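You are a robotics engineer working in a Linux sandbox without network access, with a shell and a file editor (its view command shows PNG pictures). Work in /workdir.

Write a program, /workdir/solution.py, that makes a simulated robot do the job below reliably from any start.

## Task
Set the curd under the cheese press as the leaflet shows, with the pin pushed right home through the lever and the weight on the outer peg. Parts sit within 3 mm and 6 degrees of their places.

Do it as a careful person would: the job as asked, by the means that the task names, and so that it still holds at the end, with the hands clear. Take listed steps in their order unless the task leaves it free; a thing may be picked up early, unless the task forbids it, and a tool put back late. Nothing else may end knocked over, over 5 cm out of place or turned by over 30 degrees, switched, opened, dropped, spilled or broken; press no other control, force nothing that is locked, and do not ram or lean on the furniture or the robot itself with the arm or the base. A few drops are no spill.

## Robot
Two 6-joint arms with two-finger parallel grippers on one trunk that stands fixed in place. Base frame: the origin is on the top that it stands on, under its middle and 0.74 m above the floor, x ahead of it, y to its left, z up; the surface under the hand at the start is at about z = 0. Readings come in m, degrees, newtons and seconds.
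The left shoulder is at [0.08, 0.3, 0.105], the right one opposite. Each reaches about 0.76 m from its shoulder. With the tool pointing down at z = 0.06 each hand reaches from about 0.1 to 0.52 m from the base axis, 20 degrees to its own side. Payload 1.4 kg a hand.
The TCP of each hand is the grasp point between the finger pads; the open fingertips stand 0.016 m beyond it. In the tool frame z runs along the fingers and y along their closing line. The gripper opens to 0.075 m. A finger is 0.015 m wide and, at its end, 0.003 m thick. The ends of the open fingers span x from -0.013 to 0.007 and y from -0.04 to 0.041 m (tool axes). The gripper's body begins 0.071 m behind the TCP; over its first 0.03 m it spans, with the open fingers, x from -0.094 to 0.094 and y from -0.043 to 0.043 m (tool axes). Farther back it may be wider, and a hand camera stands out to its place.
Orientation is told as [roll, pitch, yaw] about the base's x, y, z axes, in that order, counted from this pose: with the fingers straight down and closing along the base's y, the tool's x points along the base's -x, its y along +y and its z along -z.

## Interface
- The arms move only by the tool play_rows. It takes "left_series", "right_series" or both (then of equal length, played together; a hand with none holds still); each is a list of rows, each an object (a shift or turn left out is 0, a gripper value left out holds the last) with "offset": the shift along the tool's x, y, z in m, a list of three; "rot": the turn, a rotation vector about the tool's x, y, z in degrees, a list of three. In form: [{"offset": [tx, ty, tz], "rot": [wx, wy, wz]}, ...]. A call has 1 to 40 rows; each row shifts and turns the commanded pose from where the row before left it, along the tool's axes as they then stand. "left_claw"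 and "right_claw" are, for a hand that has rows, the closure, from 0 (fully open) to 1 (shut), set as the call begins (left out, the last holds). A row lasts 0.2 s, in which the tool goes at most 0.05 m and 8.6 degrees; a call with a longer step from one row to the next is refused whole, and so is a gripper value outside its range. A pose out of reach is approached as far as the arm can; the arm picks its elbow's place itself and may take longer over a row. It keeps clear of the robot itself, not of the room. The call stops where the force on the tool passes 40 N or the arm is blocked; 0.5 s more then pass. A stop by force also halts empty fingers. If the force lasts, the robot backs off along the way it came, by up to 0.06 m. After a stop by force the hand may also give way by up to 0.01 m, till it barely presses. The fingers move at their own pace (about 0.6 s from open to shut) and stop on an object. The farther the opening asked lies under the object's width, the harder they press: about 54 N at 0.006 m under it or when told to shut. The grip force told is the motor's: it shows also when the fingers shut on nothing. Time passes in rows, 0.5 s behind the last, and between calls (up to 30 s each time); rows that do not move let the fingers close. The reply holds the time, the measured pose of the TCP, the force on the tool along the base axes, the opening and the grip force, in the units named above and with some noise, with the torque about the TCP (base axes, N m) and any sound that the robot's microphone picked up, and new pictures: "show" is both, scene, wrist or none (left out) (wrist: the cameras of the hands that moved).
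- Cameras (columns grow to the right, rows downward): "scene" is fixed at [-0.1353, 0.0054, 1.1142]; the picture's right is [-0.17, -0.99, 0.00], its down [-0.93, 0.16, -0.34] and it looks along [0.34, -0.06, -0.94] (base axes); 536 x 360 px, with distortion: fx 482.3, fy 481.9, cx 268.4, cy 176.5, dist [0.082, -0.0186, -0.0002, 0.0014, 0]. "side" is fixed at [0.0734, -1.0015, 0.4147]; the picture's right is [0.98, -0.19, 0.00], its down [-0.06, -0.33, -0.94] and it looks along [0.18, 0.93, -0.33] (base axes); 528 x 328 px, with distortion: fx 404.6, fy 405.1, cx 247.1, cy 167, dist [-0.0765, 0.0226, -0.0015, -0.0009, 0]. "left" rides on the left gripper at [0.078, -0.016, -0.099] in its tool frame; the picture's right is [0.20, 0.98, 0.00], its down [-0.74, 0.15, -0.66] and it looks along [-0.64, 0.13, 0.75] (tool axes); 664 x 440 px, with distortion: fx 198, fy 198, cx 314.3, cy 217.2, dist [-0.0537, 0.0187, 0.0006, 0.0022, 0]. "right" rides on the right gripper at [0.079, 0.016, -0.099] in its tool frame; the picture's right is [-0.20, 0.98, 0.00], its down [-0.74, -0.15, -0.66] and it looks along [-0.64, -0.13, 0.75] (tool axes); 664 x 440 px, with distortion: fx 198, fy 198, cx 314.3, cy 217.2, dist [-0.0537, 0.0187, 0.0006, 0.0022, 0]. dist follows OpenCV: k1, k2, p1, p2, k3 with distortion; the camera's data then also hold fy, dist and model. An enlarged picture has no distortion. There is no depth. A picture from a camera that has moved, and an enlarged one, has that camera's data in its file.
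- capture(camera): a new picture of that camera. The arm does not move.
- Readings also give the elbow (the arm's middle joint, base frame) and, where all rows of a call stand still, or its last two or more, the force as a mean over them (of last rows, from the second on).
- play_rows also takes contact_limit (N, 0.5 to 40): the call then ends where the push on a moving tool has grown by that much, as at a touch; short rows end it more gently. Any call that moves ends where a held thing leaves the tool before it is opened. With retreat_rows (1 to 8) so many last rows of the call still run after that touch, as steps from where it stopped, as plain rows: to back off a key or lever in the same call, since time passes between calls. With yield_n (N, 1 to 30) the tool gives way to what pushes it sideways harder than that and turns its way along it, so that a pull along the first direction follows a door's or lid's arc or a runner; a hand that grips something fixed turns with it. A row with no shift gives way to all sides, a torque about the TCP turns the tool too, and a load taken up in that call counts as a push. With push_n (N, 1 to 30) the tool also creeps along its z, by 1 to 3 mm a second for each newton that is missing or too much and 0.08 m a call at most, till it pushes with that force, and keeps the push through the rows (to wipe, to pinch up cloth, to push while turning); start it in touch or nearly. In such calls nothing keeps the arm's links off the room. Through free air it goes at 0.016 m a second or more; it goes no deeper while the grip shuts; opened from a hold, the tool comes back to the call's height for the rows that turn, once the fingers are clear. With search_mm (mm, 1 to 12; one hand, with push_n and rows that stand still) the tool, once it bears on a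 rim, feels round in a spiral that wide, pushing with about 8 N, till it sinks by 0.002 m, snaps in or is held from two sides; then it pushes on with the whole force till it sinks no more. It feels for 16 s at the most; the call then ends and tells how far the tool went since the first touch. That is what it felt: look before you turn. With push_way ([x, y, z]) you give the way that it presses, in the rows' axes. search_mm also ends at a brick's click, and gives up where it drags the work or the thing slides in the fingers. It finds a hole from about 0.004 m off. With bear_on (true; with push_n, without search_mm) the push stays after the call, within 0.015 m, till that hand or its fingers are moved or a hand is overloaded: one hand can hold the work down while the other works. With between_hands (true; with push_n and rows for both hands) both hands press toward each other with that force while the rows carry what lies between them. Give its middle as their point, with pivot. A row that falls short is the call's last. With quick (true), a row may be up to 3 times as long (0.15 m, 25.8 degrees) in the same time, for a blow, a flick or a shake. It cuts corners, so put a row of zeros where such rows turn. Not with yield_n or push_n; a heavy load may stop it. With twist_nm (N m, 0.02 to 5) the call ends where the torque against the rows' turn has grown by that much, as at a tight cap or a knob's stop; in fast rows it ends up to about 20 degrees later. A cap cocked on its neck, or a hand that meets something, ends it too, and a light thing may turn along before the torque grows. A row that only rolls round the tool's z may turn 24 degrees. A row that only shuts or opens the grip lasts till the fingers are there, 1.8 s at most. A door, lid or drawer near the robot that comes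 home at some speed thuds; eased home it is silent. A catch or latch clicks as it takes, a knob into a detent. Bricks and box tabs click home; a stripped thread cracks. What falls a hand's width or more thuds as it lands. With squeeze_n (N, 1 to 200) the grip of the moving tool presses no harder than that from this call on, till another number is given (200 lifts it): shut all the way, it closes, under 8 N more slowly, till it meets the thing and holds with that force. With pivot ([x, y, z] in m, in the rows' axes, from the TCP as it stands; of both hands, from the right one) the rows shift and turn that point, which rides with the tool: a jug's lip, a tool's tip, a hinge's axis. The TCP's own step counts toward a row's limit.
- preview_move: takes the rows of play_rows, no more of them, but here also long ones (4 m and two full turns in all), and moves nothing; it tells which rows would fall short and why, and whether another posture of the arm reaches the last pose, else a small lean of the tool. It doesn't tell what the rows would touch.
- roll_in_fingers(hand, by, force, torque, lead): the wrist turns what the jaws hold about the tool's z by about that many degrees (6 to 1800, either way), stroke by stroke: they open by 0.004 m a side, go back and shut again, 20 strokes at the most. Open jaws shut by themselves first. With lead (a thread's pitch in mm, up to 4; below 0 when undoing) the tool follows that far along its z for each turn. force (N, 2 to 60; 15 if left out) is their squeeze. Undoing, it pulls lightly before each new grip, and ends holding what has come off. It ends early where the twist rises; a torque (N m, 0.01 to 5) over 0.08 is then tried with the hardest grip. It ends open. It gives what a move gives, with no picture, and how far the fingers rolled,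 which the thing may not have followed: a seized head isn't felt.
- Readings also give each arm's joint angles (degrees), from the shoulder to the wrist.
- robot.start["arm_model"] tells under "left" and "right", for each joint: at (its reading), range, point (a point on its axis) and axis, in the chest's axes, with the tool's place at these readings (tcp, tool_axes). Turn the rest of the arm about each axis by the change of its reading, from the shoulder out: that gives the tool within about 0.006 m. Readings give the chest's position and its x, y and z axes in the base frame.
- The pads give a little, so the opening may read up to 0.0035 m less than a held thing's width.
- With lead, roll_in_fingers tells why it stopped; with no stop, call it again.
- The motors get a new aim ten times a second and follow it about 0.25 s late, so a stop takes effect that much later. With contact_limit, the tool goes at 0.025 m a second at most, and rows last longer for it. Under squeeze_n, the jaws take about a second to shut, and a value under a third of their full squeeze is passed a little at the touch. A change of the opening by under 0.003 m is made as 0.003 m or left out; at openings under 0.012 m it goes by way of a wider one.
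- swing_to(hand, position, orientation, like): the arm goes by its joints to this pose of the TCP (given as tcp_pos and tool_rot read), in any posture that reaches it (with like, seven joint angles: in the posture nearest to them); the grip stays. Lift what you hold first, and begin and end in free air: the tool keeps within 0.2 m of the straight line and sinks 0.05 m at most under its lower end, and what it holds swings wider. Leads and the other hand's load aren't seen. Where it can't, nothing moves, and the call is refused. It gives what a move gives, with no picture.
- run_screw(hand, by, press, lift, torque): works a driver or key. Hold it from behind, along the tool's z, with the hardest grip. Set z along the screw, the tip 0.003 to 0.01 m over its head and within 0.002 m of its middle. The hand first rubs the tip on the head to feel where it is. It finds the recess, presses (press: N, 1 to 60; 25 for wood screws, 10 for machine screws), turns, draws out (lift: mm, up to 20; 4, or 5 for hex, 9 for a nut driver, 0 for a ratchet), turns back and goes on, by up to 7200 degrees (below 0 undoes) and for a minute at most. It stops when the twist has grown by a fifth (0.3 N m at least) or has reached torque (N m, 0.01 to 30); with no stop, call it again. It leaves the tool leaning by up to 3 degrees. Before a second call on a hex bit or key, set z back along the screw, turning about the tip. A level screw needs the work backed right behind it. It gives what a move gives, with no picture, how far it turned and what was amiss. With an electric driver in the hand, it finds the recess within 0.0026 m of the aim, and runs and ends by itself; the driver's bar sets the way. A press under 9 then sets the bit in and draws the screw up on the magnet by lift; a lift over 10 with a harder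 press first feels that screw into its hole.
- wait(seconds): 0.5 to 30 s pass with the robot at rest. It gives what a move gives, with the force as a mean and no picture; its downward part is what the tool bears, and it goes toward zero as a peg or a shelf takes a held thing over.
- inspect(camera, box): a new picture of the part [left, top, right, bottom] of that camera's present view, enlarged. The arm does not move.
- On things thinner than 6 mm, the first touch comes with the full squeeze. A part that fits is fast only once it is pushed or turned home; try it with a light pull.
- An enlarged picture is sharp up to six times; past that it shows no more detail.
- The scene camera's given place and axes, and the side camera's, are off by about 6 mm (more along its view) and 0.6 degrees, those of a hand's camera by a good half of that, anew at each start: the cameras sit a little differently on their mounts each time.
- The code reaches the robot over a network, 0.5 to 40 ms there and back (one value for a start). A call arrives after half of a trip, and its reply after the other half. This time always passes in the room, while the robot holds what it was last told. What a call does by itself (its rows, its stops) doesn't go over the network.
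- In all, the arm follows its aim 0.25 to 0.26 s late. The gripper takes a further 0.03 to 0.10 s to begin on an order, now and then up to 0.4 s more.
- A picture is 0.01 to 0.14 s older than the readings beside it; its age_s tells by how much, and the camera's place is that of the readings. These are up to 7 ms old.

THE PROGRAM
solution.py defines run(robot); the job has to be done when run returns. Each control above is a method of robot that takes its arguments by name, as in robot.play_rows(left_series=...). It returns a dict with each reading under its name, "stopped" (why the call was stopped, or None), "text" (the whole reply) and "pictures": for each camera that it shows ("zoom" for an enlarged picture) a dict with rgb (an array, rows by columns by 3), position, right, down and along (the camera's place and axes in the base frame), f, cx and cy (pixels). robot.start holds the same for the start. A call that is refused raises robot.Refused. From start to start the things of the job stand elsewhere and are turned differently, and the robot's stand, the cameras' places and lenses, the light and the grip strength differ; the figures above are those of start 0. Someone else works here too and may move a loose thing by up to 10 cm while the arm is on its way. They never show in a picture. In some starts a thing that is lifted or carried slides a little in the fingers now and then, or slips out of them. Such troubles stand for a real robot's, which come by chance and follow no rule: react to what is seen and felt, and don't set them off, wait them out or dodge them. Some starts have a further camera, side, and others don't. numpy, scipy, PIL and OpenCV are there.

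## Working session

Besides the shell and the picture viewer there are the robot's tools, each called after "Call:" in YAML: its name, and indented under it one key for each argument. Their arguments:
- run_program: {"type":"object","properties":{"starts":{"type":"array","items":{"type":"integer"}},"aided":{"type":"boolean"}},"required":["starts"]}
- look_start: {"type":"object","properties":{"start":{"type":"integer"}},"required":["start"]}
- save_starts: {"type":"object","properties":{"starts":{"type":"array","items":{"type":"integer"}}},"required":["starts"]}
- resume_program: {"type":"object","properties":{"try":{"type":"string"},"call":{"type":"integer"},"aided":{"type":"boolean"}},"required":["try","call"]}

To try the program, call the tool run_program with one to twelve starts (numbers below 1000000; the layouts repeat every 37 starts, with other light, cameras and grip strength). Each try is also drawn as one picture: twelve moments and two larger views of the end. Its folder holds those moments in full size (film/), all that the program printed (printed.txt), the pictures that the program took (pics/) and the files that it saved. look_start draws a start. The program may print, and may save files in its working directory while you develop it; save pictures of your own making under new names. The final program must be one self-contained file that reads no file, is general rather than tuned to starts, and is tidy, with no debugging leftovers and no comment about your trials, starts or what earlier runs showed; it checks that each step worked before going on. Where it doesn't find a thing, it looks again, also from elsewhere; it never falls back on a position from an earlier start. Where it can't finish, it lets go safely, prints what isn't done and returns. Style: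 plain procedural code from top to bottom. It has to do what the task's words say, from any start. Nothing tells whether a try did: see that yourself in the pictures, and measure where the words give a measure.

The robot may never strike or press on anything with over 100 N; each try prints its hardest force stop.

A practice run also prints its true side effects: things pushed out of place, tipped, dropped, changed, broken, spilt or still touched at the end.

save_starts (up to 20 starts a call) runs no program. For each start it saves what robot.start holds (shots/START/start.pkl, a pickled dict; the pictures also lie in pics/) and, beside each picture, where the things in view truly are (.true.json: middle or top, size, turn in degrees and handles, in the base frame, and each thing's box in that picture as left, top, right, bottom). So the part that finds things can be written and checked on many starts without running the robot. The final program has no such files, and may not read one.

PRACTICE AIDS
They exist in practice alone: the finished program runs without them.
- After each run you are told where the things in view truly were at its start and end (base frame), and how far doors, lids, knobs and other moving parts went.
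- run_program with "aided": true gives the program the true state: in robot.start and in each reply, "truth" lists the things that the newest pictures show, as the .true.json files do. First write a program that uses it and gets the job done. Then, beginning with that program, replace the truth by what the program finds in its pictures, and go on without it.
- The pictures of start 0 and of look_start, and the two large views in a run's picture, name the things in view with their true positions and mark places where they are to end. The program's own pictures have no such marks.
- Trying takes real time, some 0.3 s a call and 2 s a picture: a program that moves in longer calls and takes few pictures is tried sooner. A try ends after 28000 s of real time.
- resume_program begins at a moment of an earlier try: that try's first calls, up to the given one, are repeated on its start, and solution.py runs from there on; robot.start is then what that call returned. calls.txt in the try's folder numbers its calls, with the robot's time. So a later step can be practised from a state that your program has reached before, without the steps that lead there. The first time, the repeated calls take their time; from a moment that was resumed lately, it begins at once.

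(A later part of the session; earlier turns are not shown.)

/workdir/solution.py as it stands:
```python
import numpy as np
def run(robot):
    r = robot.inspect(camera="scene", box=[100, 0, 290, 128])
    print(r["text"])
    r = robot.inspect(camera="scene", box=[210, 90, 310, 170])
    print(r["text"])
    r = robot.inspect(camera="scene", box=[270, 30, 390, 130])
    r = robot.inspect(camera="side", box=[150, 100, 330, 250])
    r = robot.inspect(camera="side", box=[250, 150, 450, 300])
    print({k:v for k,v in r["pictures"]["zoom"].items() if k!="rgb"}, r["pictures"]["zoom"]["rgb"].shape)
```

View /workdir/pics/big_001_zoom.png

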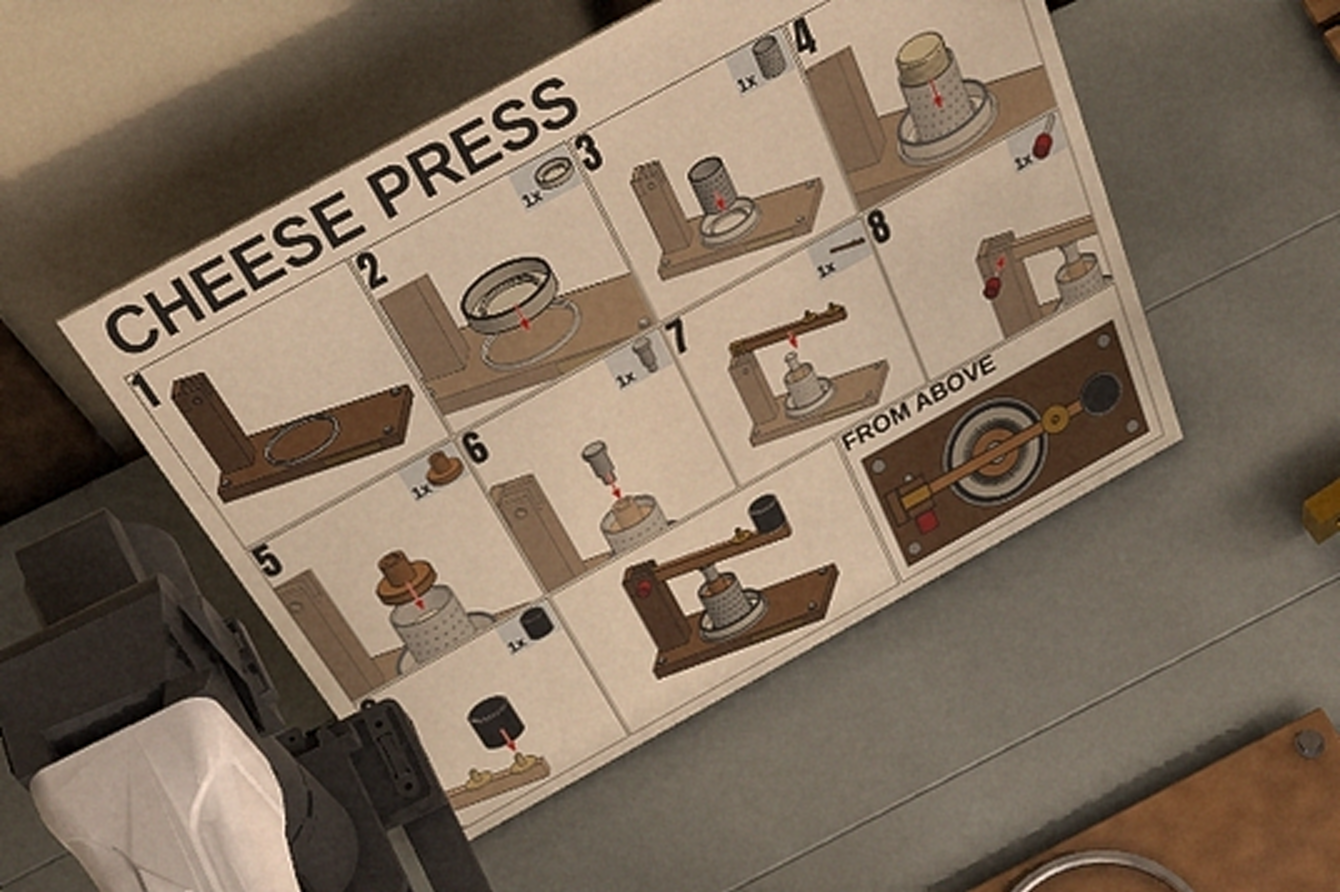

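View /workdir/pics/big_002_zoom.png

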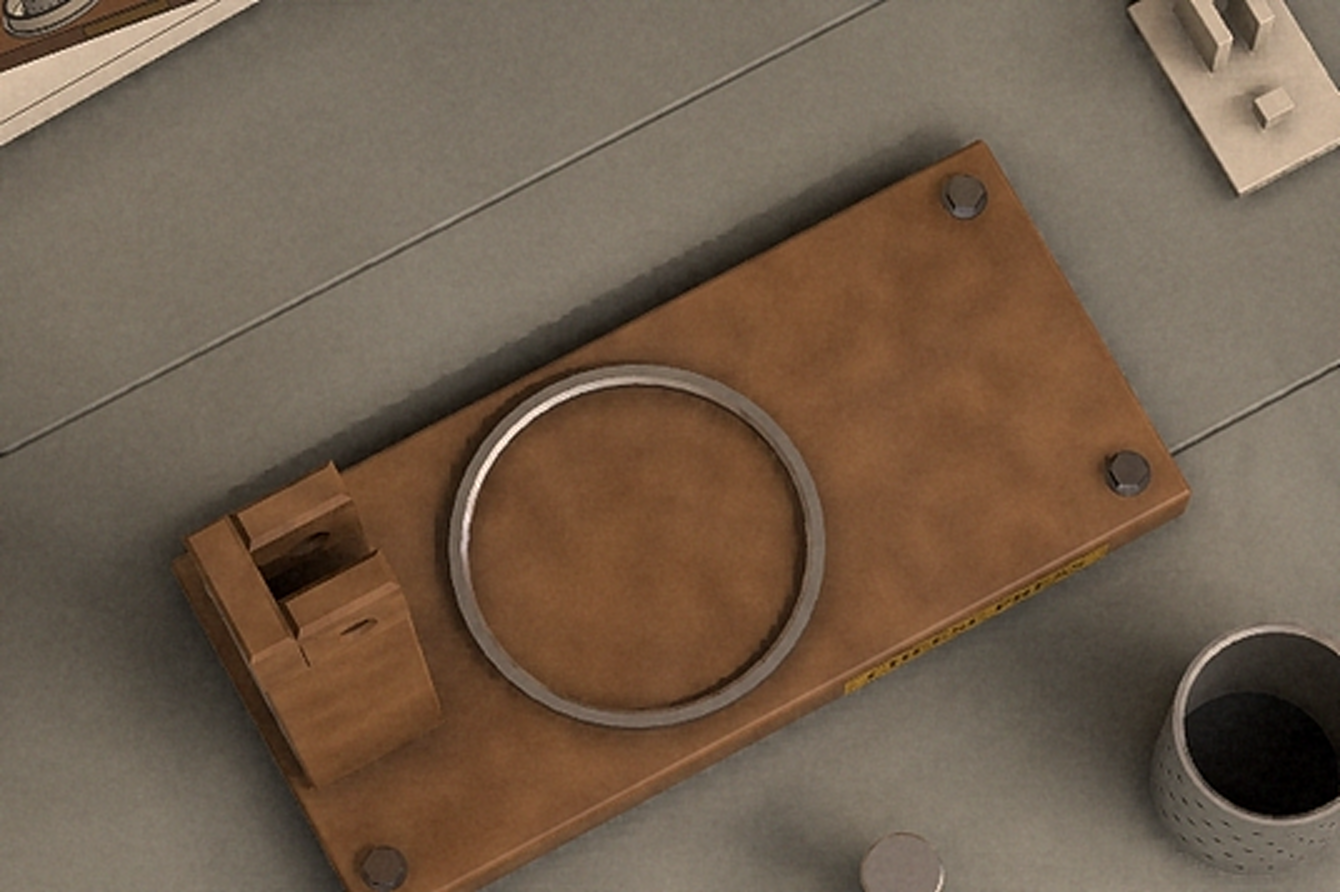

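View /workdir/pics/big_004_zoom.png

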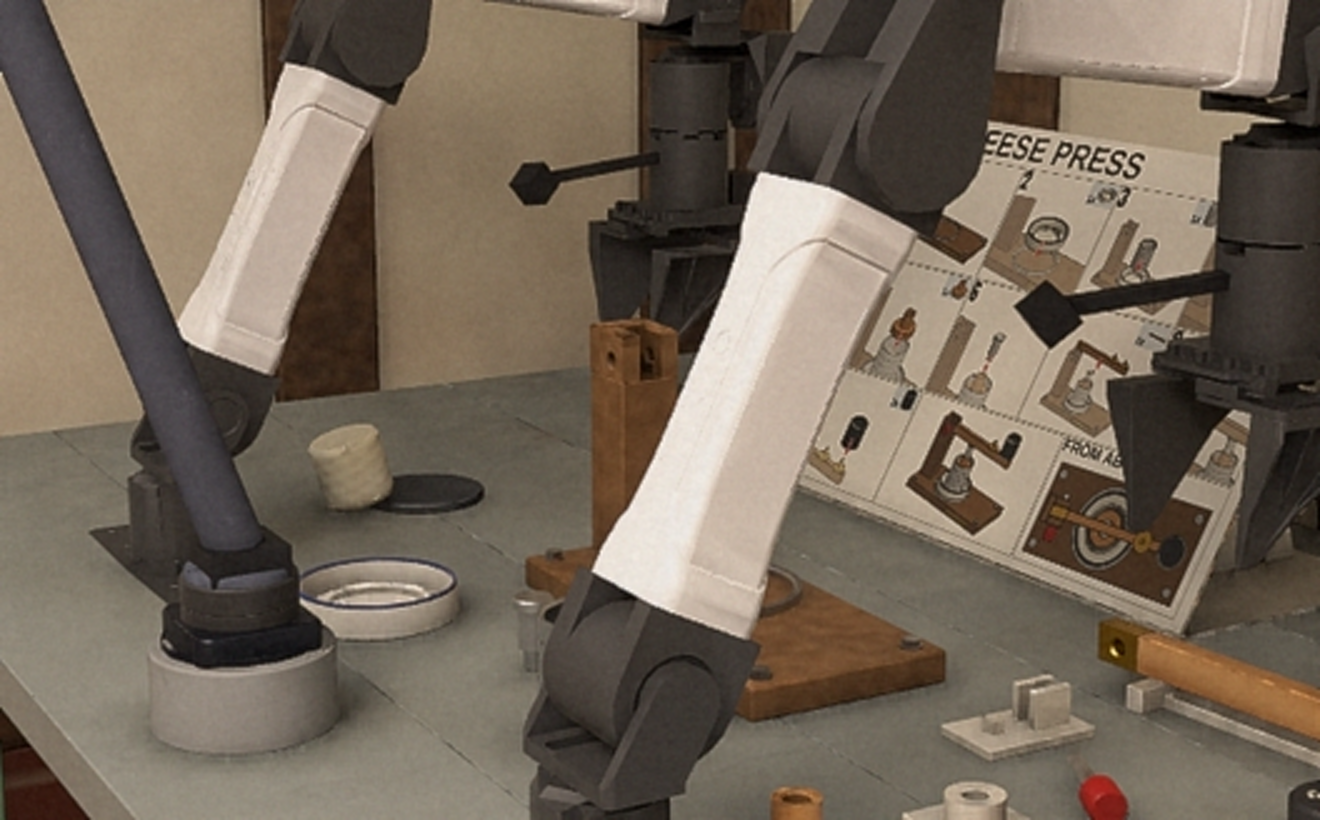

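```bash
cd /workdir; cat > tl.py <<'EOF'
import json,glob,os
def truth(s):
    d={}
    for f in glob.glob(f'/workdir/shots/{s}/pics/*.true.json'):
        for t in json.load(open(f))['things']:
            d[t['name']]=t
    return d
if __name__=='__main__':
    for n in ['whey dish','cheese mould','cheese curd','wooden follower','push rod','press lever','pivot pin','iron weight']:
        print(n)
        for s in range(20):
            t=truth(s).get(n)
            print('  ',s,*( [t['centre'],t['size'] if s==0 or t['size']!=p else '',t['yaw'],t['tilt'],t['foot_top_z']] if t else ['-']), end=';' if s%2==0 else '\n')
            if t: p=t['size']
    print(set(k for s in range(20) for k in truth(s)))
EOF
python3 tl.py; for s in $(seq 0 19); do ls shots/$s/pics/000_side.png 2>/dev/null | wc -l; done | tr '\n' ' '
```

```text
whey dish
   0 [0.366, 0.279, 0.011] [0.1, 0.1, 0.022] 107.0 0 [0.0, 0.022];   1 [0.131, 0.133, 0.011]  6.0 0 [0.0, 0.022]
   2 [0.396, 0.253, 0.011]  70.0 0 [0.0, 0.022];   3 [0.412, 0.277, 0.011]  -5.0 0 [0.0, 0.022]
   4 [0.434, -0.104, 0.011]  -94.0 0 [0.0, 0.022];   5 [0.402, 0.128, 0.011]  104.0 0 [0.0, 0.022]
   6 [0.449, 0.037, 0.011]  -89.0 0 [0.0, 0.022];   7 [0.317, 0.12, 0.011]  165.0 0 [0.0, 0.022]
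   8 [0.425, 0.091, 0.011]  168.0 0 [0.0, 0.022];   9 [0.396, 0.17, 0.011]  93.0 0 [0.0, 0.022]
   10 [0.386, 0.235, 0.011]  -48.0 0 [0.0, 0.022];   11 [0.43, 0.085, 0.011]  9.0 0 [0.0, 0.022]
   12 [0.171, -0.1, 0.011]  153.0 0 [0.0, 0.022];   13 [0.446, 0.027, 0.011]  176.0 0 [0.0, 0.022]
   14 [0.34, 0.221, 0.011]  -19.0 0 [0.0, 0.022];   15 [0.418, 0.399, 0.011]  -133.0 0 [0.0, 0.022]
   16 [0.416, 0.334, 0.011]  -86.0 0 [0.0, 0.022];   17 [0.413, 0.249, 0.011]  21.0 0 [0.0, 0.022]
   18 [0.156, 0.049, 0.011]  0.0 0 [0.0, 0.022];   19 [0.411, 0.295, 0.011]  -116.0 0 [0.0, 0.022]
cheese mould
   0 [0.405, -0.037, 0.035] [0.06, 0.06, 0.07] 160.0 0 [0.0, 0.07];   1 [0.154, -0.115, 0.035]  -61.0 0 [0.0, 0.07]
   2 [0.346, 0.131, 0.035]  158.0 0 [0.0, 0.07];   3 [0.465, 0.023, 0.035]  -73.0 0 [0.0, 0.07]
   4 [0.384, 0.162, 0.035]  -169.0 0 [0.0, 0.07];   5 [0.186, 0.069, 0.035]  -93.0 0 [0.0, 0.07]
   6 [0.13, 0.085, 0.035]  124.0 0 [0.0, 0.07];   7 [0.147, -0.109, 0.035]  -109.0 0 [0.0, 0.07]
   8 [0.361, 0.232, 0.035]  133.0 0 [0.0, 0.07];   9 [0.184, 0.279, 0.035]  -178.0 0 [0.0, 0.07]
   10 [0.201, 0.292, 0.035]  176.0 0 [0.0, 0.07];   11 [0.162, 0.027, 0.035]  35.0 0 [0.0, 0.07]
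   12 [0.322, 0.101, 0.035]  67.0 0 [0.0, 0.07];   13 [0.406, 0.275, 0.035]  -100.0 0 [0.0, 0.07]
   14 [0.155, 0.195, 0.035]  80.0 0 [0.0, 0.07];   15 [0.169, 0.511, 0.035]  -71.0 0 [0.0, 0.07]
   16 [0.229, 0.257, 0.035]  -170.0 0 [0.0, 0.07];   17 [0.163, 0.085, 0.035]  -117.0 0 [0.0, 0.07]
   18 [0.463, -0.184, 0.035]  -173.0 0 [0.0, 0.07];   19 [0.152, 0.078, 0.035]  115.0 0 [0.0, 0.07]
cheese curd
   0 [0.247, 0.169, 0.031] [0.051, 0.051, 0.048] 98.0 0 [0.007, 0.055];   1 [0.209, 0.368, 0.029]  -110.0 15 [-0.002, 0.06]
   2 [0.092, 0.104, 0.024]  -61.0 0 [0.0, 0.048];   3 [0.132, 0.15, 0.024]  -3.0 0 [0.0, 0.048]
   4 [0.303, 0.336, 0.024]  34.0 0 [0.0, 0.048];   5 [0.133, 0.153, 0.024]  -67.0 0 [0.0, 0.048]
   6 [0.357, 0.29, 0.031]  -113.0 0 [0.007, 0.055];   7 [0.283, 0.307, 0.028]  -4.0 11 [-0.002, 0.058]
   8 [0.252, 0.223, 0.024]  126.0 0 [0.0, 0.048];   9 [0.104, 0.079, 0.024]  -152.0 0 [0.0, 0.048]
   10 [0.139, 0.162, 0.024]  64.0 0 [0.0, 0.048];   11 [0.222, 0.285, 0.028]  -64.0 11 [-0.001, 0.057]
   12 [0.146, 0.177, 0.024]  56.0 0 [0.0, 0.048];   13 [0.185, 0.378, 0.031]  -175.0 0 [0.007, 0.055]
   14 [0.153, 0.398, 0.024]  135.0 0 [0.0, 0.048];   15 [0.051, 0.512, 0.024]  111.0 0 [0.0, 0.048]
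   16 [0.094, 0.066, 0.024]  26.0 0 [0.0, 0.048];   17 [0.202, 0.179, 0.024]  -105.0 0 [0.0, 0.048]
   18 [0.37, 0.122, 0.024]  100.0 0 [0.0, 0.048];   19 [0.176, 0.239, 0.024]  80.0 0 [0.0, 0.048]
wooden follower
   0 [0.09, -0.454, 0.018] [0.052, 0.052, 0.036] 125.0 0 [0.0, 0.036];   1 [0.158, -0.308, 0.018]  152.0 0 [0.0, 0.036]
   2 [0.152, -0.141, 0.018]  131.0 0 [0.0, 0.036];   3 [0.168, 0.011, 0.018]  17.0 0 [0.0, 0.036]
   4 [0.333, -0.422, 0.018]  -57.0 0 [0.0, 0.036];   5 [0.135, -0.182, 0.018]  -136.0 0 [0.0, 0.036]
   6 [0.128, -0.117, 0.018]  20.0 0 [0.0, 0.036];   7 [0.262, -0.285, 0.018]  -95.0 0 [0.0, 0.036]
   8 [0.314, -0.404, 0.018]  -28.0 0 [0.0, 0.036];   9 [0.03, -0.167, 0.018]  -53.0 0 [0.0, 0.036]
   10 [0.274, -0.394, 0.018]  128.0 0 [0.0, 0.036];   11 [0.434, -0.155, 0.018]  -39.0 0 [0.0, 0.036]
   12 [0.151, -0.34, 0.018]  -93.0 0 [0.0, 0.036];   13 [0.164, -0.063, 0.018]  115.0 0 [0.0, 0.036]
   14 [0.157, -0.295, 0.018]  -111.0 0 [0.0, 0.036];   15 [0.436, 0.215, 0.018]  76.0 0 [0.0, 0.036]
   16 [0.17, -0.055, 0.018]  -48.0 0 [0.0, 0.036];   17 [0.255, -0.426, 0.018]  -130.0 0 [0.0, 0.036]
   18 [0.157, -0.231, 0.018]  -138.0 0 [0.0, 0.036];   19 [0.472, 0.069, 0.018]  92.0 0 [0.0, 0.036]
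push rod
   0 [0.137, -0.185, 0.022] [0.024, 0.024, 0.044] -126.0 0 [0.0, 0.044];   1 [0.172, -0.003, 0.022]  17.0 0 [0.0, 0.044]
   2 [0.155, -0.489, 0.022]  -29.0 0 [0.0, 0.044];   3 [0.133, -0.08, 0.022]  125.0 0 [0.0, 0.044]
   4 [0.568, -0.278, 0.022]  160.0 0 [0.0, 0.044];   5 [0.229, -0.497, 0.022]  118.0 0 [0.0, 0.044]
   6 [0.498, -0.229, 0.022]  50.0 0 [0.0, 0.044];   7 [0.15, -0.243, 0.022]  -91.0 0 [0.0, 0.044]
   8 [0.416, -0.127, 0.022]  -67.0 0 [0.0, 0.044];   9 [0.139, -0.096, 0.022]  160.0 0 [0.0, 0.044]
   10 [0.464, -0.233, 0.022]  -162.0 0 [0.0, 0.044];   11 [0.221, -0.348, 0.022]  -127.0 0 [0.0, 0.044]
   12 [0.146, -0.223, 0.022]  -96.0 0 [0.0, 0.044];   13 [0.149, -0.181, 0.022]  -27.0 0 [0.0, 0.044]
   14 [0.184, -0.045, 0.022]  88.0 0 [0.0, 0.044];   15 [0.182, 0.014, 0.022]  -48.0 0 [0.0, 0.044]
   16 [0.406, -0.371, 0.022]  84.0 0 [0.0, 0.044];   17 [0.184, -0.003, 0.022]  88.0 0 [0.0, 0.044]
   18 [0.163, -0.471, 0.022]  -127.0 0 [0.0, 0.044];   19 [0.398, -0.104, 0.022]  -37.0 0 [0.0, 0.044]
press lever
   0 [0.446, -0.326, 0.035] [0.245, 0.03, 0.041] -69.0 0 [0.014, 0.055];   1 [0.461, -0.301, 0.035]  -83.0 0 [0.014, 0.055]
   2 [0.556, -0.384, 0.026]  1.0 2 [0.0, 0.051];   3 [0.473, -0.23, 0.033]  96.0 6 [0.0, 0.065]
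   4 [0.45, -0.419, 0.035]  -97.0 0 [0.014, 0.055];   5 [0.448, -0.444, 0.035]  -89.0 0 [0.014, 0.055]
   6 [0.426, -0.384, 0.035]  -87.0 0 [0.014, 0.055];   7 [0.544, -0.438, 0.021]  -76.0 0 [0.0, 0.041]
   8 [0.445, -0.297, 0.035]  -90.0 0 [0.014, 0.055];   9 [0.442, -0.062, 0.021]  -87.0 0 [0.0, 0.041]
   10 [0.389, -0.268, 0.035]  -92.0 0 [0.014, 0.055];   11 [0.476, -0.415, 0.035]  -87.0 0 [0.014, 0.055]
   12 [0.456, -0.414, 0.035]  -91.0 0 [0.014, 0.055];   13 [0.468, -0.246, 0.035]  -92.0 0 [0.014, 0.055]
   14 [0.526, -0.324, 0.021]  -73.0 0 [0.0, 0.041];   15 [0.52, 0.013, 0.021]  -76.0 0 [0.0, 0.041]
   16 [0.497, -0.121, 0.021]  102.0 0 [0.0, 0.041];   17 [0.472, -0.105, 0.028]  91.0 4 [0.0, 0.057]
   18 [0.514, -0.506, 0.021]  -84.0 0 [0.0, 0.041];   19 [0.426, -0.346, 0.031]  -108.0 5 [0.0, 0.062]
pivot pin
   0 [0.318, -0.195, 0.01] [0.02, 0.067, 0.02] -40.0 0 [0.0, 0.02];   1 [0.327, -0.314, 0.01]  -24.0 0 [0.0, 0.02]
   2 [0.299, -0.32, 0.01]  1.0 0 [0.0, 0.02];   3 [0.427, -0.357, 0.015]  -121.0 45 [-0.004, 0.035]
   4 [0.365, -0.261, 0.01]  57.0 0 [0.0, 0.02];   5 [0.382, -0.164, 0.008]  -14.0 79 [-0.008, 0.024]
   6 [0.271, -0.228, 0.01]  117.0 0 [0.0, 0.02];   7 [0.336, -0.377, 0.01]  -83.0 0 [0.0, 0.02]
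   8 [0.289, -0.217, 0.01]  177.0 0 [0.0, 0.02];   9 [0.332, -0.103, 0.01]  147.0 0 [0.0, 0.02]
   10 [0.359, -0.056, 0.01]  -31.0 0 [0.0, 0.02];   11 [0.283, -0.252, 0.01]  -93.0 11 [-0.002, 0.022]
   12 [0.355, -0.401, 0.01]  43.0 150 [-0.004, 0.024];   13 [0.369, -0.171, 0.01]  -89.0 0 [0.0, 0.02]
   14 [0.522, -0.142, 0.01]  -131.0 0 [0.0, 0.02];   15 [0.419, 0.017, 0.01]  -157.0 0 [0.0, 0.02]
   16 [0.381, -0.135, 0.01]  -102.0 0 [0.0, 0.02];   17 [0.354, -0.154, 0.01]  -73.0 0 [0.0, 0.02]
   18 [0.293, -0.412, 0.01]  34.0 11 [-0.002, 0.022];   19 [0.464, -0.098, 0.01]  14.0 0 [0.0, 0.02]
iron weight
   0 [0.284, -0.349, 0.023] [0.045, 0.045, 0.045] -163.0 0 [0.0, 0.045];   1 [0.359, -0.448, 0.023]  143.0 0 [0.0, 0.045]
   2 [0.337, -0.528, 0.023]  -130.0 0 [0.0, 0.045];   3 [0.17, -0.244, 0.023]  -17.0 0 [0.0, 0.045]
   4 [0.208, -0.301, 0.023]  106.0 0 [0.0, 0.045];   5 [0.331, -0.412, 0.023]  -163.0 0 [0.0, 0.045]
   6 [0.258, -0.461, 0.023]  -45.0 0 [0.0, 0.045];   7 [0.258, -0.499, 0.023]  30.0 0 [0.0, 0.045]
   8 [0.328, -0.315, 0.023]  -113.0 0 [0.0, 0.045];   9 [0.32, -0.293, 0.023]  -57.0 0 [0.0, 0.045]
   10 [0.292, -0.246, 0.023]  28.0 0 [0.0, 0.045];   11 [0.335, -0.438, 0.023]  -47.0 0 [0.0, 0.045]
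   12 [0.221, -0.516, 0.023]  12.0 0 [0.0, 0.045];   13 [0.235, -0.247, 0.023]  -91.0 0 [0.0, 0.045]
   14 [0.382, -0.394, 0.023]  -2.0 0 [0.0, 0.045];   15 [0.352, -0.053, 0.023]  -111.0 0 [0.0, 0.045]
   16 [0.353, -0.267, 0.023]  -119.0 0 [0.0, 0.045];   17 [0.221, -0.202, 0.023]  83.0 0 [0.0, 0.045]
   18 [0.357, -0.55, 0.023]  91.0 0 [0.0, 0.045];   19 [0.234, -0.183, 0.023]  -7.0 0 [0.0, 0.045]
{'pivot pin', 'pin rest', 'push rod', 'ripening cheese', 'cheese curd', 'iron weight', 'whey dish', 'rod rest', 'press lever', 'cheese mould', 'ripening slats', 'leaflet', 'curd slate', 'lever rest', 'wooden follower'}
1 1 1 1 1 1 1 1 1 1 1 1 1 1 1 1 1 1 1 1 
```

```bash
cd /workdir; python3 - <<'EOF'
from tl import truth
import pickle, numpy as np
for s in range(20):
    t=truth(s)
    st=pickle.load(open(f'shots/{s}/start.pkl','rb'))
    p=st['pictures']
    print(s,*[(n[:3]+n[-4:],t[n]['centre'][:2],t[n]['yaw']) if n in t else '-' for n in ['pin rest','lever rest','leaflet','curd slate']], 'sc',p['scene']['position'].round(2),int(p['scene']['f']),'sd',p['side']['position'].round(2), p['left']['f'],p['left']['cx'],p['left']['cy'])
EOF
```

```text
0 ('pinrest', [0.3, -0.275], -90.0) ('levrest', [0.447, -0.328], -69.0) ('leaflet', [0.589, 0.1], -85.0) ('curlate', [0.208, 0.183], -63.0) sc [-0.14  0.01  1.11] 482 sd [ 0.07 -1.    0.41] 198.0 314.3 217.2
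1 ('pinrest', [0.35, -0.225], -90.0) ('levrest', [0.461, -0.304], -83.0) ('leaflet', [0.612, 0.062], -87.0) ('curlate', [0.262, 0.363], -90.0) sc [-0.01  0.14  1.14] 350 sd [-0.39 -1.18  0.47] 198.0 314.3 217.2
2 ('pinrest', [0.35, -0.325], -90.0) ('levrest', [0.479, -0.417], -84.0) ('leaflet', [0.575, -0.065], -101.0) ('curlate', [0.275, 0.245], -90.0) sc [ 0.27 -0.34  1.53] 451 sd [-1.18 -1.66  0.94] 198.0 314.3 217.2
3 ('pinrest', [0.35, -0.175], -90.0) ('levrest', [0.454, -0.287], -84.0) ('leaflet', [0.64, 0.135], -86.0) ('curlate', [0.275, 0.395], -90.0) sc [-0.05  0.07  1.09] 389 sd [-0.39  0.55  0.59] 198.0 314.3 217.2
4 ('pinrest', [0.35, -0.325], -90.0) ('levrest', [0.45, -0.421], -97.0) ('leaflet', [0.647, 0.026], -89.0) ('curlate', [0.275, 0.245], -90.0) sc [0.28 0.05 1.17] 321 sd [-0.05 -1.29  0.56] 198.0 314.3 217.2
5 ('pinrest', [0.35, -0.325], -90.0) ('levrest', [0.448, -0.446], -89.0) ('leaflet', [0.623, -0.107], -81.0) ('curlate', [0.275, 0.245], -90.0) sc [-0.15 -0.14  1.12] 475 sd [-0.29 -1.7   0.72] 198.0 314.3 217.2
6 ('pinrest', [0.35, -0.275], -90.0) ('levrest', [0.442, -0.398], -83.0) ('leaflet', [0.643, 0.052], -88.0) ('curlate', [0.377, 0.308], -119.0) sc [ 0.35 -0.17  1.13] 306 sd [-0.05 -0.93  0.38] 198.0 314.3 217.2
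7 ('pinrest', [0.35, -0.325], -90.0) ('levrest', [0.445, -0.4], -90.0) ('leaflet', [0.514, 0.059], -88.0) ('curlate', [0.337, 0.283], -101.0) sc [-0.2  -0.38  1.51] 482 sd [ 0.21 -1.46  0.56] 198.0 314.3 217.2
8 ('pinrest', [0.247, -0.223], -99.0) ('levrest', [0.445, -0.3], -90.0) ('leaflet', [0.63, 0.08], -87.0) ('curlate', [0.275, 0.345], -90.0) sc [0.09 0.01 1.08] 445 sd [ 0.07 -0.9   0.41] 198.0 314.3 217.2
9 ('pinrest', [0.3, -0.175], -90.0) ('levrest', [0.402, -0.179], -92.0) - ('curlate', [0.225, 0.395], -90.0) sc [-0.16 -0.07  1.02] 414 sd [-0.94 -1.7   0.83] 198.0 314.3 217.2
10 ('pinrest', [0.3, -0.175], -90.0) ('levrest', [0.389, -0.271], -92.0) ('leaflet', [0.575, 0.093], -90.0) ('curlate', [0.225, 0.395], -90.0) sc [-0.32 -0.09  1.36] 482 sd [-0.26  0.64  0.58] 198.0 314.3 217.2
11 ('pinrest', [0.35, -0.325], -90.0) ('levrest', [0.476, -0.417], -87.0) ('leaflet', [0.629, -0.034], -90.0) ('curlate', [0.262, 0.24], -109.0) sc [ 0.45 -0.07  1.17] 431 sd [-0.2  -0.94  0.43] 198.0 314.3 217.2
12 ('pinrest', [0.364, -0.325], -112.0) ('levrest', [0.456, -0.416], -91.0) ('leaflet', [0.626, -0.104], -82.0) ('curlate', [0.275, 0.245], -90.0) sc [-0.07 -0.42  1.46] 482 sd [-0.14 -1.72  0.69] 198.0 314.3 217.2
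13 ('pinrest', [0.35, -0.225], -90.0) ('levrest', [0.468, -0.249], -92.0) ('leaflet', [0.633, 0.108], -92.0) ('curlate', [0.221, 0.371], -84.0) sc [-0.07  0.05  1.48] 482 sd [-0.36  0.71  0.5 ] 198.0 314.3 217.2
14 ('pinrest', [0.451, -0.134], -50.0) ('levrest', [0.445, -0.3], -90.0) ('leaflet', [0.602, 0.143], -91.0) ('curlate', [0.275, 0.345], -90.0) sc [-0.04  0.05  1.21] 476 sd [-0.49 -0.67  0.5 ] 198.0 314.3 217.2
15 ('pinrest', [0.35, 0.075], -90.0) ('levrest', [0.445, 0.0], -90.0) ('leaflet', [0.618, 0.415], -91.0) - sc [ 0.01 -0.16  1.18] 373 sd [-0.34 -0.66  0.59] 198.0 314.3 217.2
16 ('pinrest', [0.338, -0.158], -112.0) ('levrest', [0.474, -0.23], -86.0) ('leaflet', [0.652, 0.128], -89.0) ('curlate', [0.275, 0.395], -90.0) sc [ 0.05 -0.02  1.13] 307 sd [-0.57 -0.95  0.57] 198.0 314.3 217.2
17 ('pinrest', [0.35, -0.225], -90.0) ('levrest', [0.44, -0.281], -99.0) - ('curlate', [0.275, 0.345], -90.0) sc [-0.09 -0.2   1.05] 478 sd [-0.53 -1.39  0.86] 198.0 314.3 217.2
18 ('pinrest', [0.317, -0.382], -95.0) ('levrest', [0.445, -0.5], -90.0) - ('curlate', [0.275, 0.145], -90.0) sc [-0.12 -0.41  1.54] 482 sd [ 0.57 -1.12  0.42] 198.0 314.3 217.2
19 ('pinrest', [0.35, -0.175], -90.0) ('levrest', [0.399, -0.305], -97.0) - ('curlate', [0.275, 0.395], -90.0) sc [ 0.02 -0.05  1.16] 444 sd [-0.03 -0.94  0.45] 198.0 314.3 217.2
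```

View /workdir/pics/m1.png

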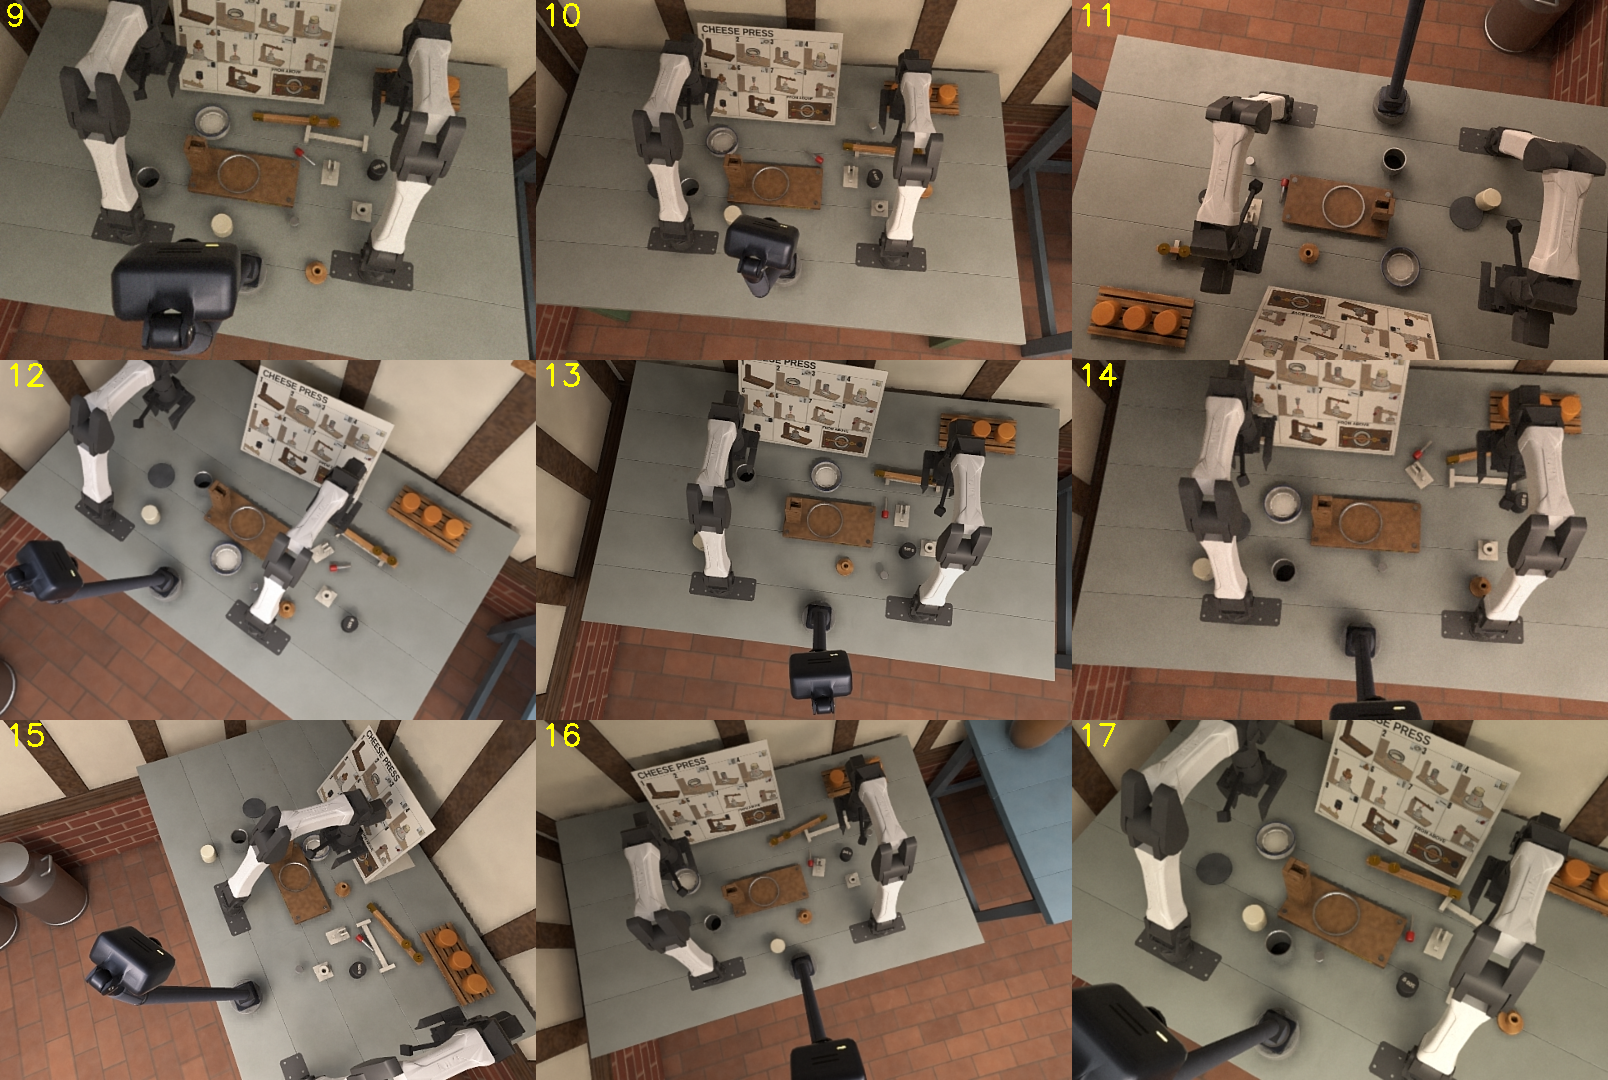

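```bash
mkdir -p /workdir/dev; cd /workdir/dev; mv ../tl.py .; cat > kin.py <<'EOF'
import numpy as np, pickle, time
import cv2
from scipy.spatial.transform import Rotation as Rot
R0 = np.diag([-1.0, 1.0, -1.0])
def pose(R=None, p=(0, 0, 0)):
    T = np.eye(4)
    if R is not None: T[:3, :3] = R
    T[:3, 3] = p
    return T
def inv(T):
    return pose(T[:3, :3].T, -T[:3, :3].T @ T[:3, 3])
def rx(a): c, s = np.cos(a), np.sin(a); return np.array([[1, 0, 0], [0, c, -s], [0, s, c]])
def ry(a): c, s = np.cos(a), np.sin(a); return np.array([[c, 0, s], [0, 1, 0], [-s, 0, c]])
def rz(a): c, s = np.cos(a), np.sin(a); return np.array([[c, -s, 0], [s, c, 0], [0, 0, 1]])
def rvec(R): return Rot.from_matrix(R).as_rotvec()
def rmat(v): return Rot.from_rotvec(v).as_matrix()
def tool(r, h):
    return pose(Rot.from_euler('xyz', r[h + '_tool_rot'], degrees=True).as_matrix() @ R0, r[h + '_tcp_pos'])
def rpy(T): return Rot.from_matrix(T[:3, :3] @ R0).as_euler('xyz', degrees=True)
BASE = {'left': np.array([0.06, 0.3, 0.105]), 'right': np.array([0.06, -0.3, 0.105])}
L1, L2, A2, L3, L4, OFF = 0.264, np.hypot(0.245, 0.06), np.arctan2(0.06, 0.245), 0.074, 0.1664, 0.044
# q: yaw (ccw), shoulder, elbow, wrist pitch, wrist side (0 = in plane), roll
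def joints(r, h):
    j = np.radians(r[h + '_joint angles']); s = -1 if h == 'left' else 1
    return np.array([s * j[0], j[1], j[3], j[4], s * (j[5] - np.pi / 2), s * j[6]])
def frames(h, q):
    F = [pose(rz(q[0]), BASE[h])]
    F.append(F[-1] @ pose(ry(q[1]), (0.02, 0, 0)))
    F.append(F[-1] @ pose(ry(q[2]), (0, 0, L1)))
    F.append(F[-1] @ pose(ry(q[3]), (-0.06, 0, 0.245)))
    F.append(F[-1] @ pose(rx(q[4]), (0, 0, L3)))
    F.append(F[-1] @ pose(rz(q[5])))
    F.append(F[-1] @ pose(None, (OFF, 0, L4)))
    return F
def fk(h, q): return frames(h, q)[-1]
def ik(h, T):
    p = T[:3, 3] - OFF * T[:3, 0] - L4 * T[:3, 2] - BASE[h]
    q0 = np.arctan2(p[1], p[0]); R = rz(-q0) @ T[:3, :3]
    q4 = -np.arcsin(R[1, 2]); s = np.arctan2(R[0, 2], R[2, 2]) % (2 * np.pi)
    M = (ry(s) @ rx(q4)).T @ R; q5 = np.arctan2(M[1, 0], M[0, 0])
    a, b = np.hypot(p[0], p[1]) - 0.02 - L3 * np.sin(s), p[2] - L3 * np.cos(s)
    c = (a * a + b * b - L1 * L1 - L2 * L2) / (2 * L1 * L2)
    if abs(c) > 1: return None
    e = np.arccos(c); q1 = np.arctan2(a, b) - np.arctan2(L2 * np.sin(e), L1 + L2 * c)
    return np.array([q0, q1, e + A2, s - q1 - e - A2, q4, q5])
def campose(p): return pose(np.c_[p['right'], p['down'], p['along']], p['position'])
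EOF
python3 - <<'EOF'
from kin import *
np.set_printoptions(precision=4,suppress=True,linewidth=150)
for s in range(20):
    st=pickle.load(open(f'../shots/{s}/start.pkl','rb'))
    for h in ['left','right']:
        T=tool(st,h); q=joints(st,h); F=fk(h,q)
        if s in(0,2,15,18,9): print(s,h,T[:3,3],rpy(T),(F[:3,3]-T[:3,3])*1000,np.degrees(rvec(F[:3,:3]@T[:3,:3].T)),np.degrees(ik(h,T)-q))
        if s in (0,1,2): 
            C=inv(T)@campose(st['pictures'][h]); print(C[:3].ravel())
    print(s,st['left_tcp_pos'],st['right_tcp_pos'],st['chest position'],st['pictures']['left']['dist'])
print('max z, tool leaning out; r = TCP distance from the base axis')
for lean in (0,10,20,30,40):
    o=[]
    for r in np.arange(0.1,0.66,0.05):
        zs=[z for z in np.arange(0,0.5,0.005) if (q:=ik('left',pose(ry(-np.radians(lean))@R0,(0.06+r,0.3,z)))) is not None and abs(q[3])<np.radians(86) and q[2]<np.radians(172) and q[2]>np.radians(25) and q[1]>-1.5]
        o.append('%.2f:%s'%(r,'%.2f-%.3f'%(zs[0],zs[-1]) if zs else '-'))
    print(lean,*o)
EOF
```

```text
0 left [0.3997 0.2979 0.1177] [-0.2 -0.5  0.2] [0.1737 0.0256 0.0341] [-0.0035  0.0014 -0.    ] [-0.0054 -0.0443  0.0711 -0.0282 -0.0035 -0.0054]
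[ 0.2036 -0.7381 -0.6431  0.0782  0.979   0.1537  0.1337 -0.0167  0.0001 -0.6569  0.754  -0.0982]
0 right [ 0.3983 -0.2973  0.1311] [ 0.3 -0.1 -0.2] [-0.3262  0.2481 -0.4041] [0.0003 0.1021 0.1   ] [-0.0486 -0.0136 -0.0905  0.0017  0.0008  0.0514]
[-0.2017 -0.7379 -0.644   0.0786  0.9794 -0.1517 -0.133   0.0164  0.0005 -0.6577  0.7533 -0.0992]
0 [0.3997, 0.2979, 0.1177] [0.3983, -0.2973, 0.1311] [0.0001, -0.0001, 0.105] [-0.0537  0.0187  0.0006  0.0022  0.    ]
[ 0.2029 -0.738  -0.6435  0.0793  0.9792  0.1532  0.1331 -0.0162  0.0003 -0.6572  0.7538 -0.0986]
[-0.2038 -0.738  -0.6433  0.0789  0.979  -0.1532 -0.1345  0.0161  0.0005 -0.6572  0.7538 -0.0992]
1 [0.399, 0.297, 0.1248] [0.3992, -0.2978, 0.1311] [0.0, 0.0001, 0.105] [-0.0537  0.0187  0.0006  0.0022  0.    ]
2 left [0.3987 0.2976 0.1319] [-0.2 -0.2  0.2] [-0.3951  0.2543 -0.4067] [-0.0013  0.1017  0.1   ] [-0.05    0.0062 -0.1194  0.0117 -0.0016  0.05  ]
[ 0.204  -0.7381 -0.643   0.0789  0.9789  0.1539  0.1338 -0.0165  0.0004 -0.6568  0.7541 -0.0988]
2 right [ 0.3985 -0.2974  0.1312] [ 0.2 -0.1 -0.2] [-0.1501  0.1364 -0.0264] [ 0.0014 -0.0983  0.    ] [-0.0202  0.1402 -0.1913  0.1495  0.0008 -0.0202]
[-0.2026 -0.7385 -0.643   0.0791  0.9793 -0.1529 -0.1328  0.0166 -0.0002 -0.6566  0.7543 -0.099 ]
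2 [0.3987, 0.2976, 0.1319] [0.3985, -0.2974, 0.1312] [-0.0003, -0.0002, 0.105] [-0.0537  0.0187  0.0006  0.0022  0.    ]
3 [0.3998, 0.2972, 0.1157] [0.3994, -0.2973, 0.131] [-0.0, 0.0002, 0.105] [-0.0537  0.0187  0.0006  0.0022  0.    ]
4 [0.3987, 0.2974, 0.1324] [0.3988, -0.2975, 0.131] [-0.0002, -0.0, 0.1049] [-0.0537  0.0187  0.0006  0.0022  0.    ]
5 [0.3989, 0.2973, 0.122] [0.3997, -0.2975, 0.1307] [-0.0001, -0.0001, 0.1052] [-0.0537  0.0187  0.0006  0.0022  0.    ]
6 [0.3994, 0.2977, 0.1296] [0.3998, -0.2974, 0.1308] [-0.0001, -0.0001, 0.1051] [-0.0537  0.0187  0.0006  0.0022  0.    ]
7 [0.399, 0.2972, 0.1261] [0.3986, -0.2973, 0.1309] [-0.0, -0.0001, 0.1052] [-0.0537  0.0187  0.0006  0.0022  0.    ]
8 [0.3981, 0.2972, 0.1359] [0.3992, -0.2976, 0.1309] [0.0003, 0.0001, 0.1049] [-0.0537  0.0187  0.0006  0.0022  0.    ]
9 left [0.3982 0.2977 0.1337] [-0.2 -0.2  0.3] [-0.0932  0.155  -0.4569] [-0.0014  0.1017 -0.    ] [-0.024  -0.0685 -0.0233 -0.01   -0.0018 -0.024 ]
9 right [ 0.3996 -0.2972  0.1307] [ 0.4 -0.5 -0.2] [ 0.0552  0.1569 -0.1853] [-0.0965  0.0024  0.0991] [-0.0766 -0.0127 -0.024   0.0337 -0.0963  0.0234]
9 [0.3982, 0.2977, 0.1337] [0.3996, -0.2972, 0.1307] [-0.0, -0.0001, 0.105] [-0.0537  0.0187  0.0006  0.0022  0.    ]
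10 [0.3985, 0.2976, 0.1325] [0.3971, -0.2972, 0.1314] [-0.0, -0.0, 0.105] [-0.0537  0.0187  0.0006  0.0022  0.    ]
11 [0.398, 0.2974, 0.1318] [0.3986, -0.2977, 0.1309] [-0.0002, 0.0001, 0.1049] [-0.0537  0.0187  0.0006  0.0022  0.    ]
12 [0.3964, 0.2973, 0.1322] [0.3967, -0.2981, 0.1314] [-0.0001, 0.0, 0.1052] [-0.0537  0.0187  0.0006  0.0022  0.    ]
13 [0.3998, 0.2971, 0.1167] [0.3977, -0.2973, 0.131] [-0.0, -0.0002, 0.105] [-0.0537  0.0187  0.0006  0.0022  0.    ]
14 [0.3994, 0.2971, 0.119] [0.3976, -0.2976, 0.1319] [-0.0, -0.0001, 0.1049] [-0.0537  0.0187  0.0006  0.0022  0.    ]
15 left [0.3986 0.2974 0.1321] [-0.3 -0.3  0.2] [ 0.0767  0.2393 -0.1246] [-0.0021  0.0021 -0.    ] [-0.0369 -0.0178 -0.0031  0.0187 -0.0023 -0.0369]
15 right [ 0.3973 -0.2974  0.1311] [ 0.3  0.1 -0.3] [-0.2057 -0.1681  0.3048] [-0.0009  0.0026  0.    ] [ 0.0248  0.0409  0.0102 -0.0538 -0.0009  0.0248]
15 [0.3986, 0.2974, 0.1321] [0.3973, -0.2974, 0.1311] [0.0001, -0.0, 0.1052] [-0.0537  0.0187  0.0006  0.0022  0.    ]
16 [0.3986, 0.2971, 0.1335] [0.3995, -0.2977, 0.131] [0.0002, -0.0, 0.1051] [-0.0537  0.0187  0.0006  0.0022  0.    ]
17 [0.3977, 0.2976, 0.1328] [0.3981, -0.2972, 0.131] [-0.0001, -0.0, 0.1051] [-0.0537  0.0187  0.0006  0.0022  0.    ]
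18 left [0.3991 0.2972 0.1316] [-0.3 -0.2  0.2] [-0.3811 -0.2288 -0.1804] [-0.0017  0.0026 -0.    ] [ 0.0338  0.0983 -0.1836  0.0829 -0.0016  0.0338]
18 right [ 0.1586 -0.5393  0.1312] [-0.4  0.3 -0.3] [ 0.1086 -0.2294 -0.039 ] [-0.0647 -0.1137 -0.0015] [ 0.0436  0.0488 -0.039   0.1046  0.0643  0.0418]
18 [0.3991, 0.2972, 0.1316] [0.1586, -0.5393, 0.1312] [0.0, 0.0, 0.1051] [-0.0537  0.0187  0.0006  0.0022  0.    ]
19 [0.3993, 0.297, 0.1242] [0.3997, -0.2972, 0.1309] [0.0002, 0.0001, 0.105] [-0.0537  0.0187  0.0006  0.0022  0.    ]
max z, tool leaning out; r = TCP distance from the base axis
0 0.10:0.00-0.140 0.15:0.00-0.160 0.20:0.00-0.170 0.25:0.00-0.170 0.30:0.00-0.160 0.35:0.00-0.135 0.40:0.00-0.100 0.45:0.00-0.040 0.50:- 0.55:- 0.60:- 0.65:-
10 0.10:0.00-0.155 0.15:0.00-0.185 0.20:0.00-0.200 0.25:0.00-0.205 0.30:0.00-0.205 0.35:0.00-0.190 0.40:0.00-0.165 0.45:0.00-0.120 0.50:0.00-0.035 0.55:- 0.60:- 0.65:-
20 0.10:0.00-0.180 0.15:0.00-0.215 0.20:0.00-0.240 0.25:0.00-0.250 0.30:0.00-0.250 0.35:0.00-0.240 0.40:0.00-0.220 0.45:0.00-0.190 0.50:0.00-0.130 0.55:0.00-0.020 0.60:- 0.65:-
30 0.10:0.00-0.210 0.15:0.00-0.255 0.20:0.00-0.280 0.25:0.00-0.295 0.30:0.00-0.300 0.35:0.00-0.290 0.40:0.00-0.275 0.45:0.00-0.250 0.50:0.00-0.195 0.55:0.00-0.125 0.60:0.00-0.000 0.65:-
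40 0.10:0.04-0.250 0.15:0.00-0.295 0.20:0.00-0.325 0.25:0.00-0.340 0.30:0.00-0.345 0.35:0.00-0.345 0.40:0.00-0.330 0.45:0.00-0.300 0.50:0.00-0.255 0.55:0.00-0.200 0.60:0.00-0.120 0.65:-
```

```bash
cd /workdir/dev; cat > mk.sh <<'EOF'
#!/bin/bash
cd /workdir/dev; cat "$@" | grep -v '^from \(kin\|mot\|geo\|vis\) import' > ../solution.py
EOF
chmod +x mk.sh
cat > e1.py <<'EOF'
def run(robot):
    import os,sys
    np.set_printoptions(precision=2,suppress=True,linewidth=170)
    print(os.getcwd(), [a for a in dir(robot) if a[0]!='_'])
    h='right'
    def show(tag,r,C=None):
        T=tool(r,h)
        s=''
        if C is not None:
            s='err mm %s deg %s dq %s'%((T[:3,3]-C[:3,3])*1000,np.degrees(rvec(T[:3,:3]@C[:3,:3].T)),np.degrees(ik(h,T)-ik(h,C)))
        print(tag,'t',r['t'],T[:3,3]*1000,s,'F',r[h+'_contact_force'],r['stopped'])
    C=pose(ry(-np.radians(20))@R0,(0.36,-0.3,0.2))
    t0=time.time()
    r=robot.swing_to(hand=h,position=C[:3,3].tolist(),orientation=rpy(C).tolist()); print(r['text']); print(list(r)); show('swing',r,C)
    print(time.time()-t0)
    r=robot.wait(seconds=2); show('wait',r,C)
    def step(d,n=1,**k):
        nonlocal C
        d=np.array(d,float)/1000
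        o=C[:3,:3].T@d/n
        r=robot.play_rows(right_series=[{'offset':o.tolist()}]*n,**k)
        C=C.copy(); C[:3,3]+=d
        show(str(d*1000),r,C); return r
    r=step([0,0,0]); print(r['text'])
    step([0,0,0])
    for d in ([0,1,0],[0,-1,0],[1,0,0],[-1,0,0],[0,0,1],[0,0,-1]):
        for i in range(7): step(np.array(d)*(1 if i<4 else 2))
    step([0,50,0],2); step([0,-50,0],2); step([50,0,0],2); step([-50,0,0],2); step([0,0,-50],2); step([0,0,50],2)
    print(time.time()-t0)
    r=robot.preview_move(right_series=[{'offset':[0,0,-0.3]}]); print(r)
EOF
./mk.sh kin.py e1.py
```

```text
(no output)
```

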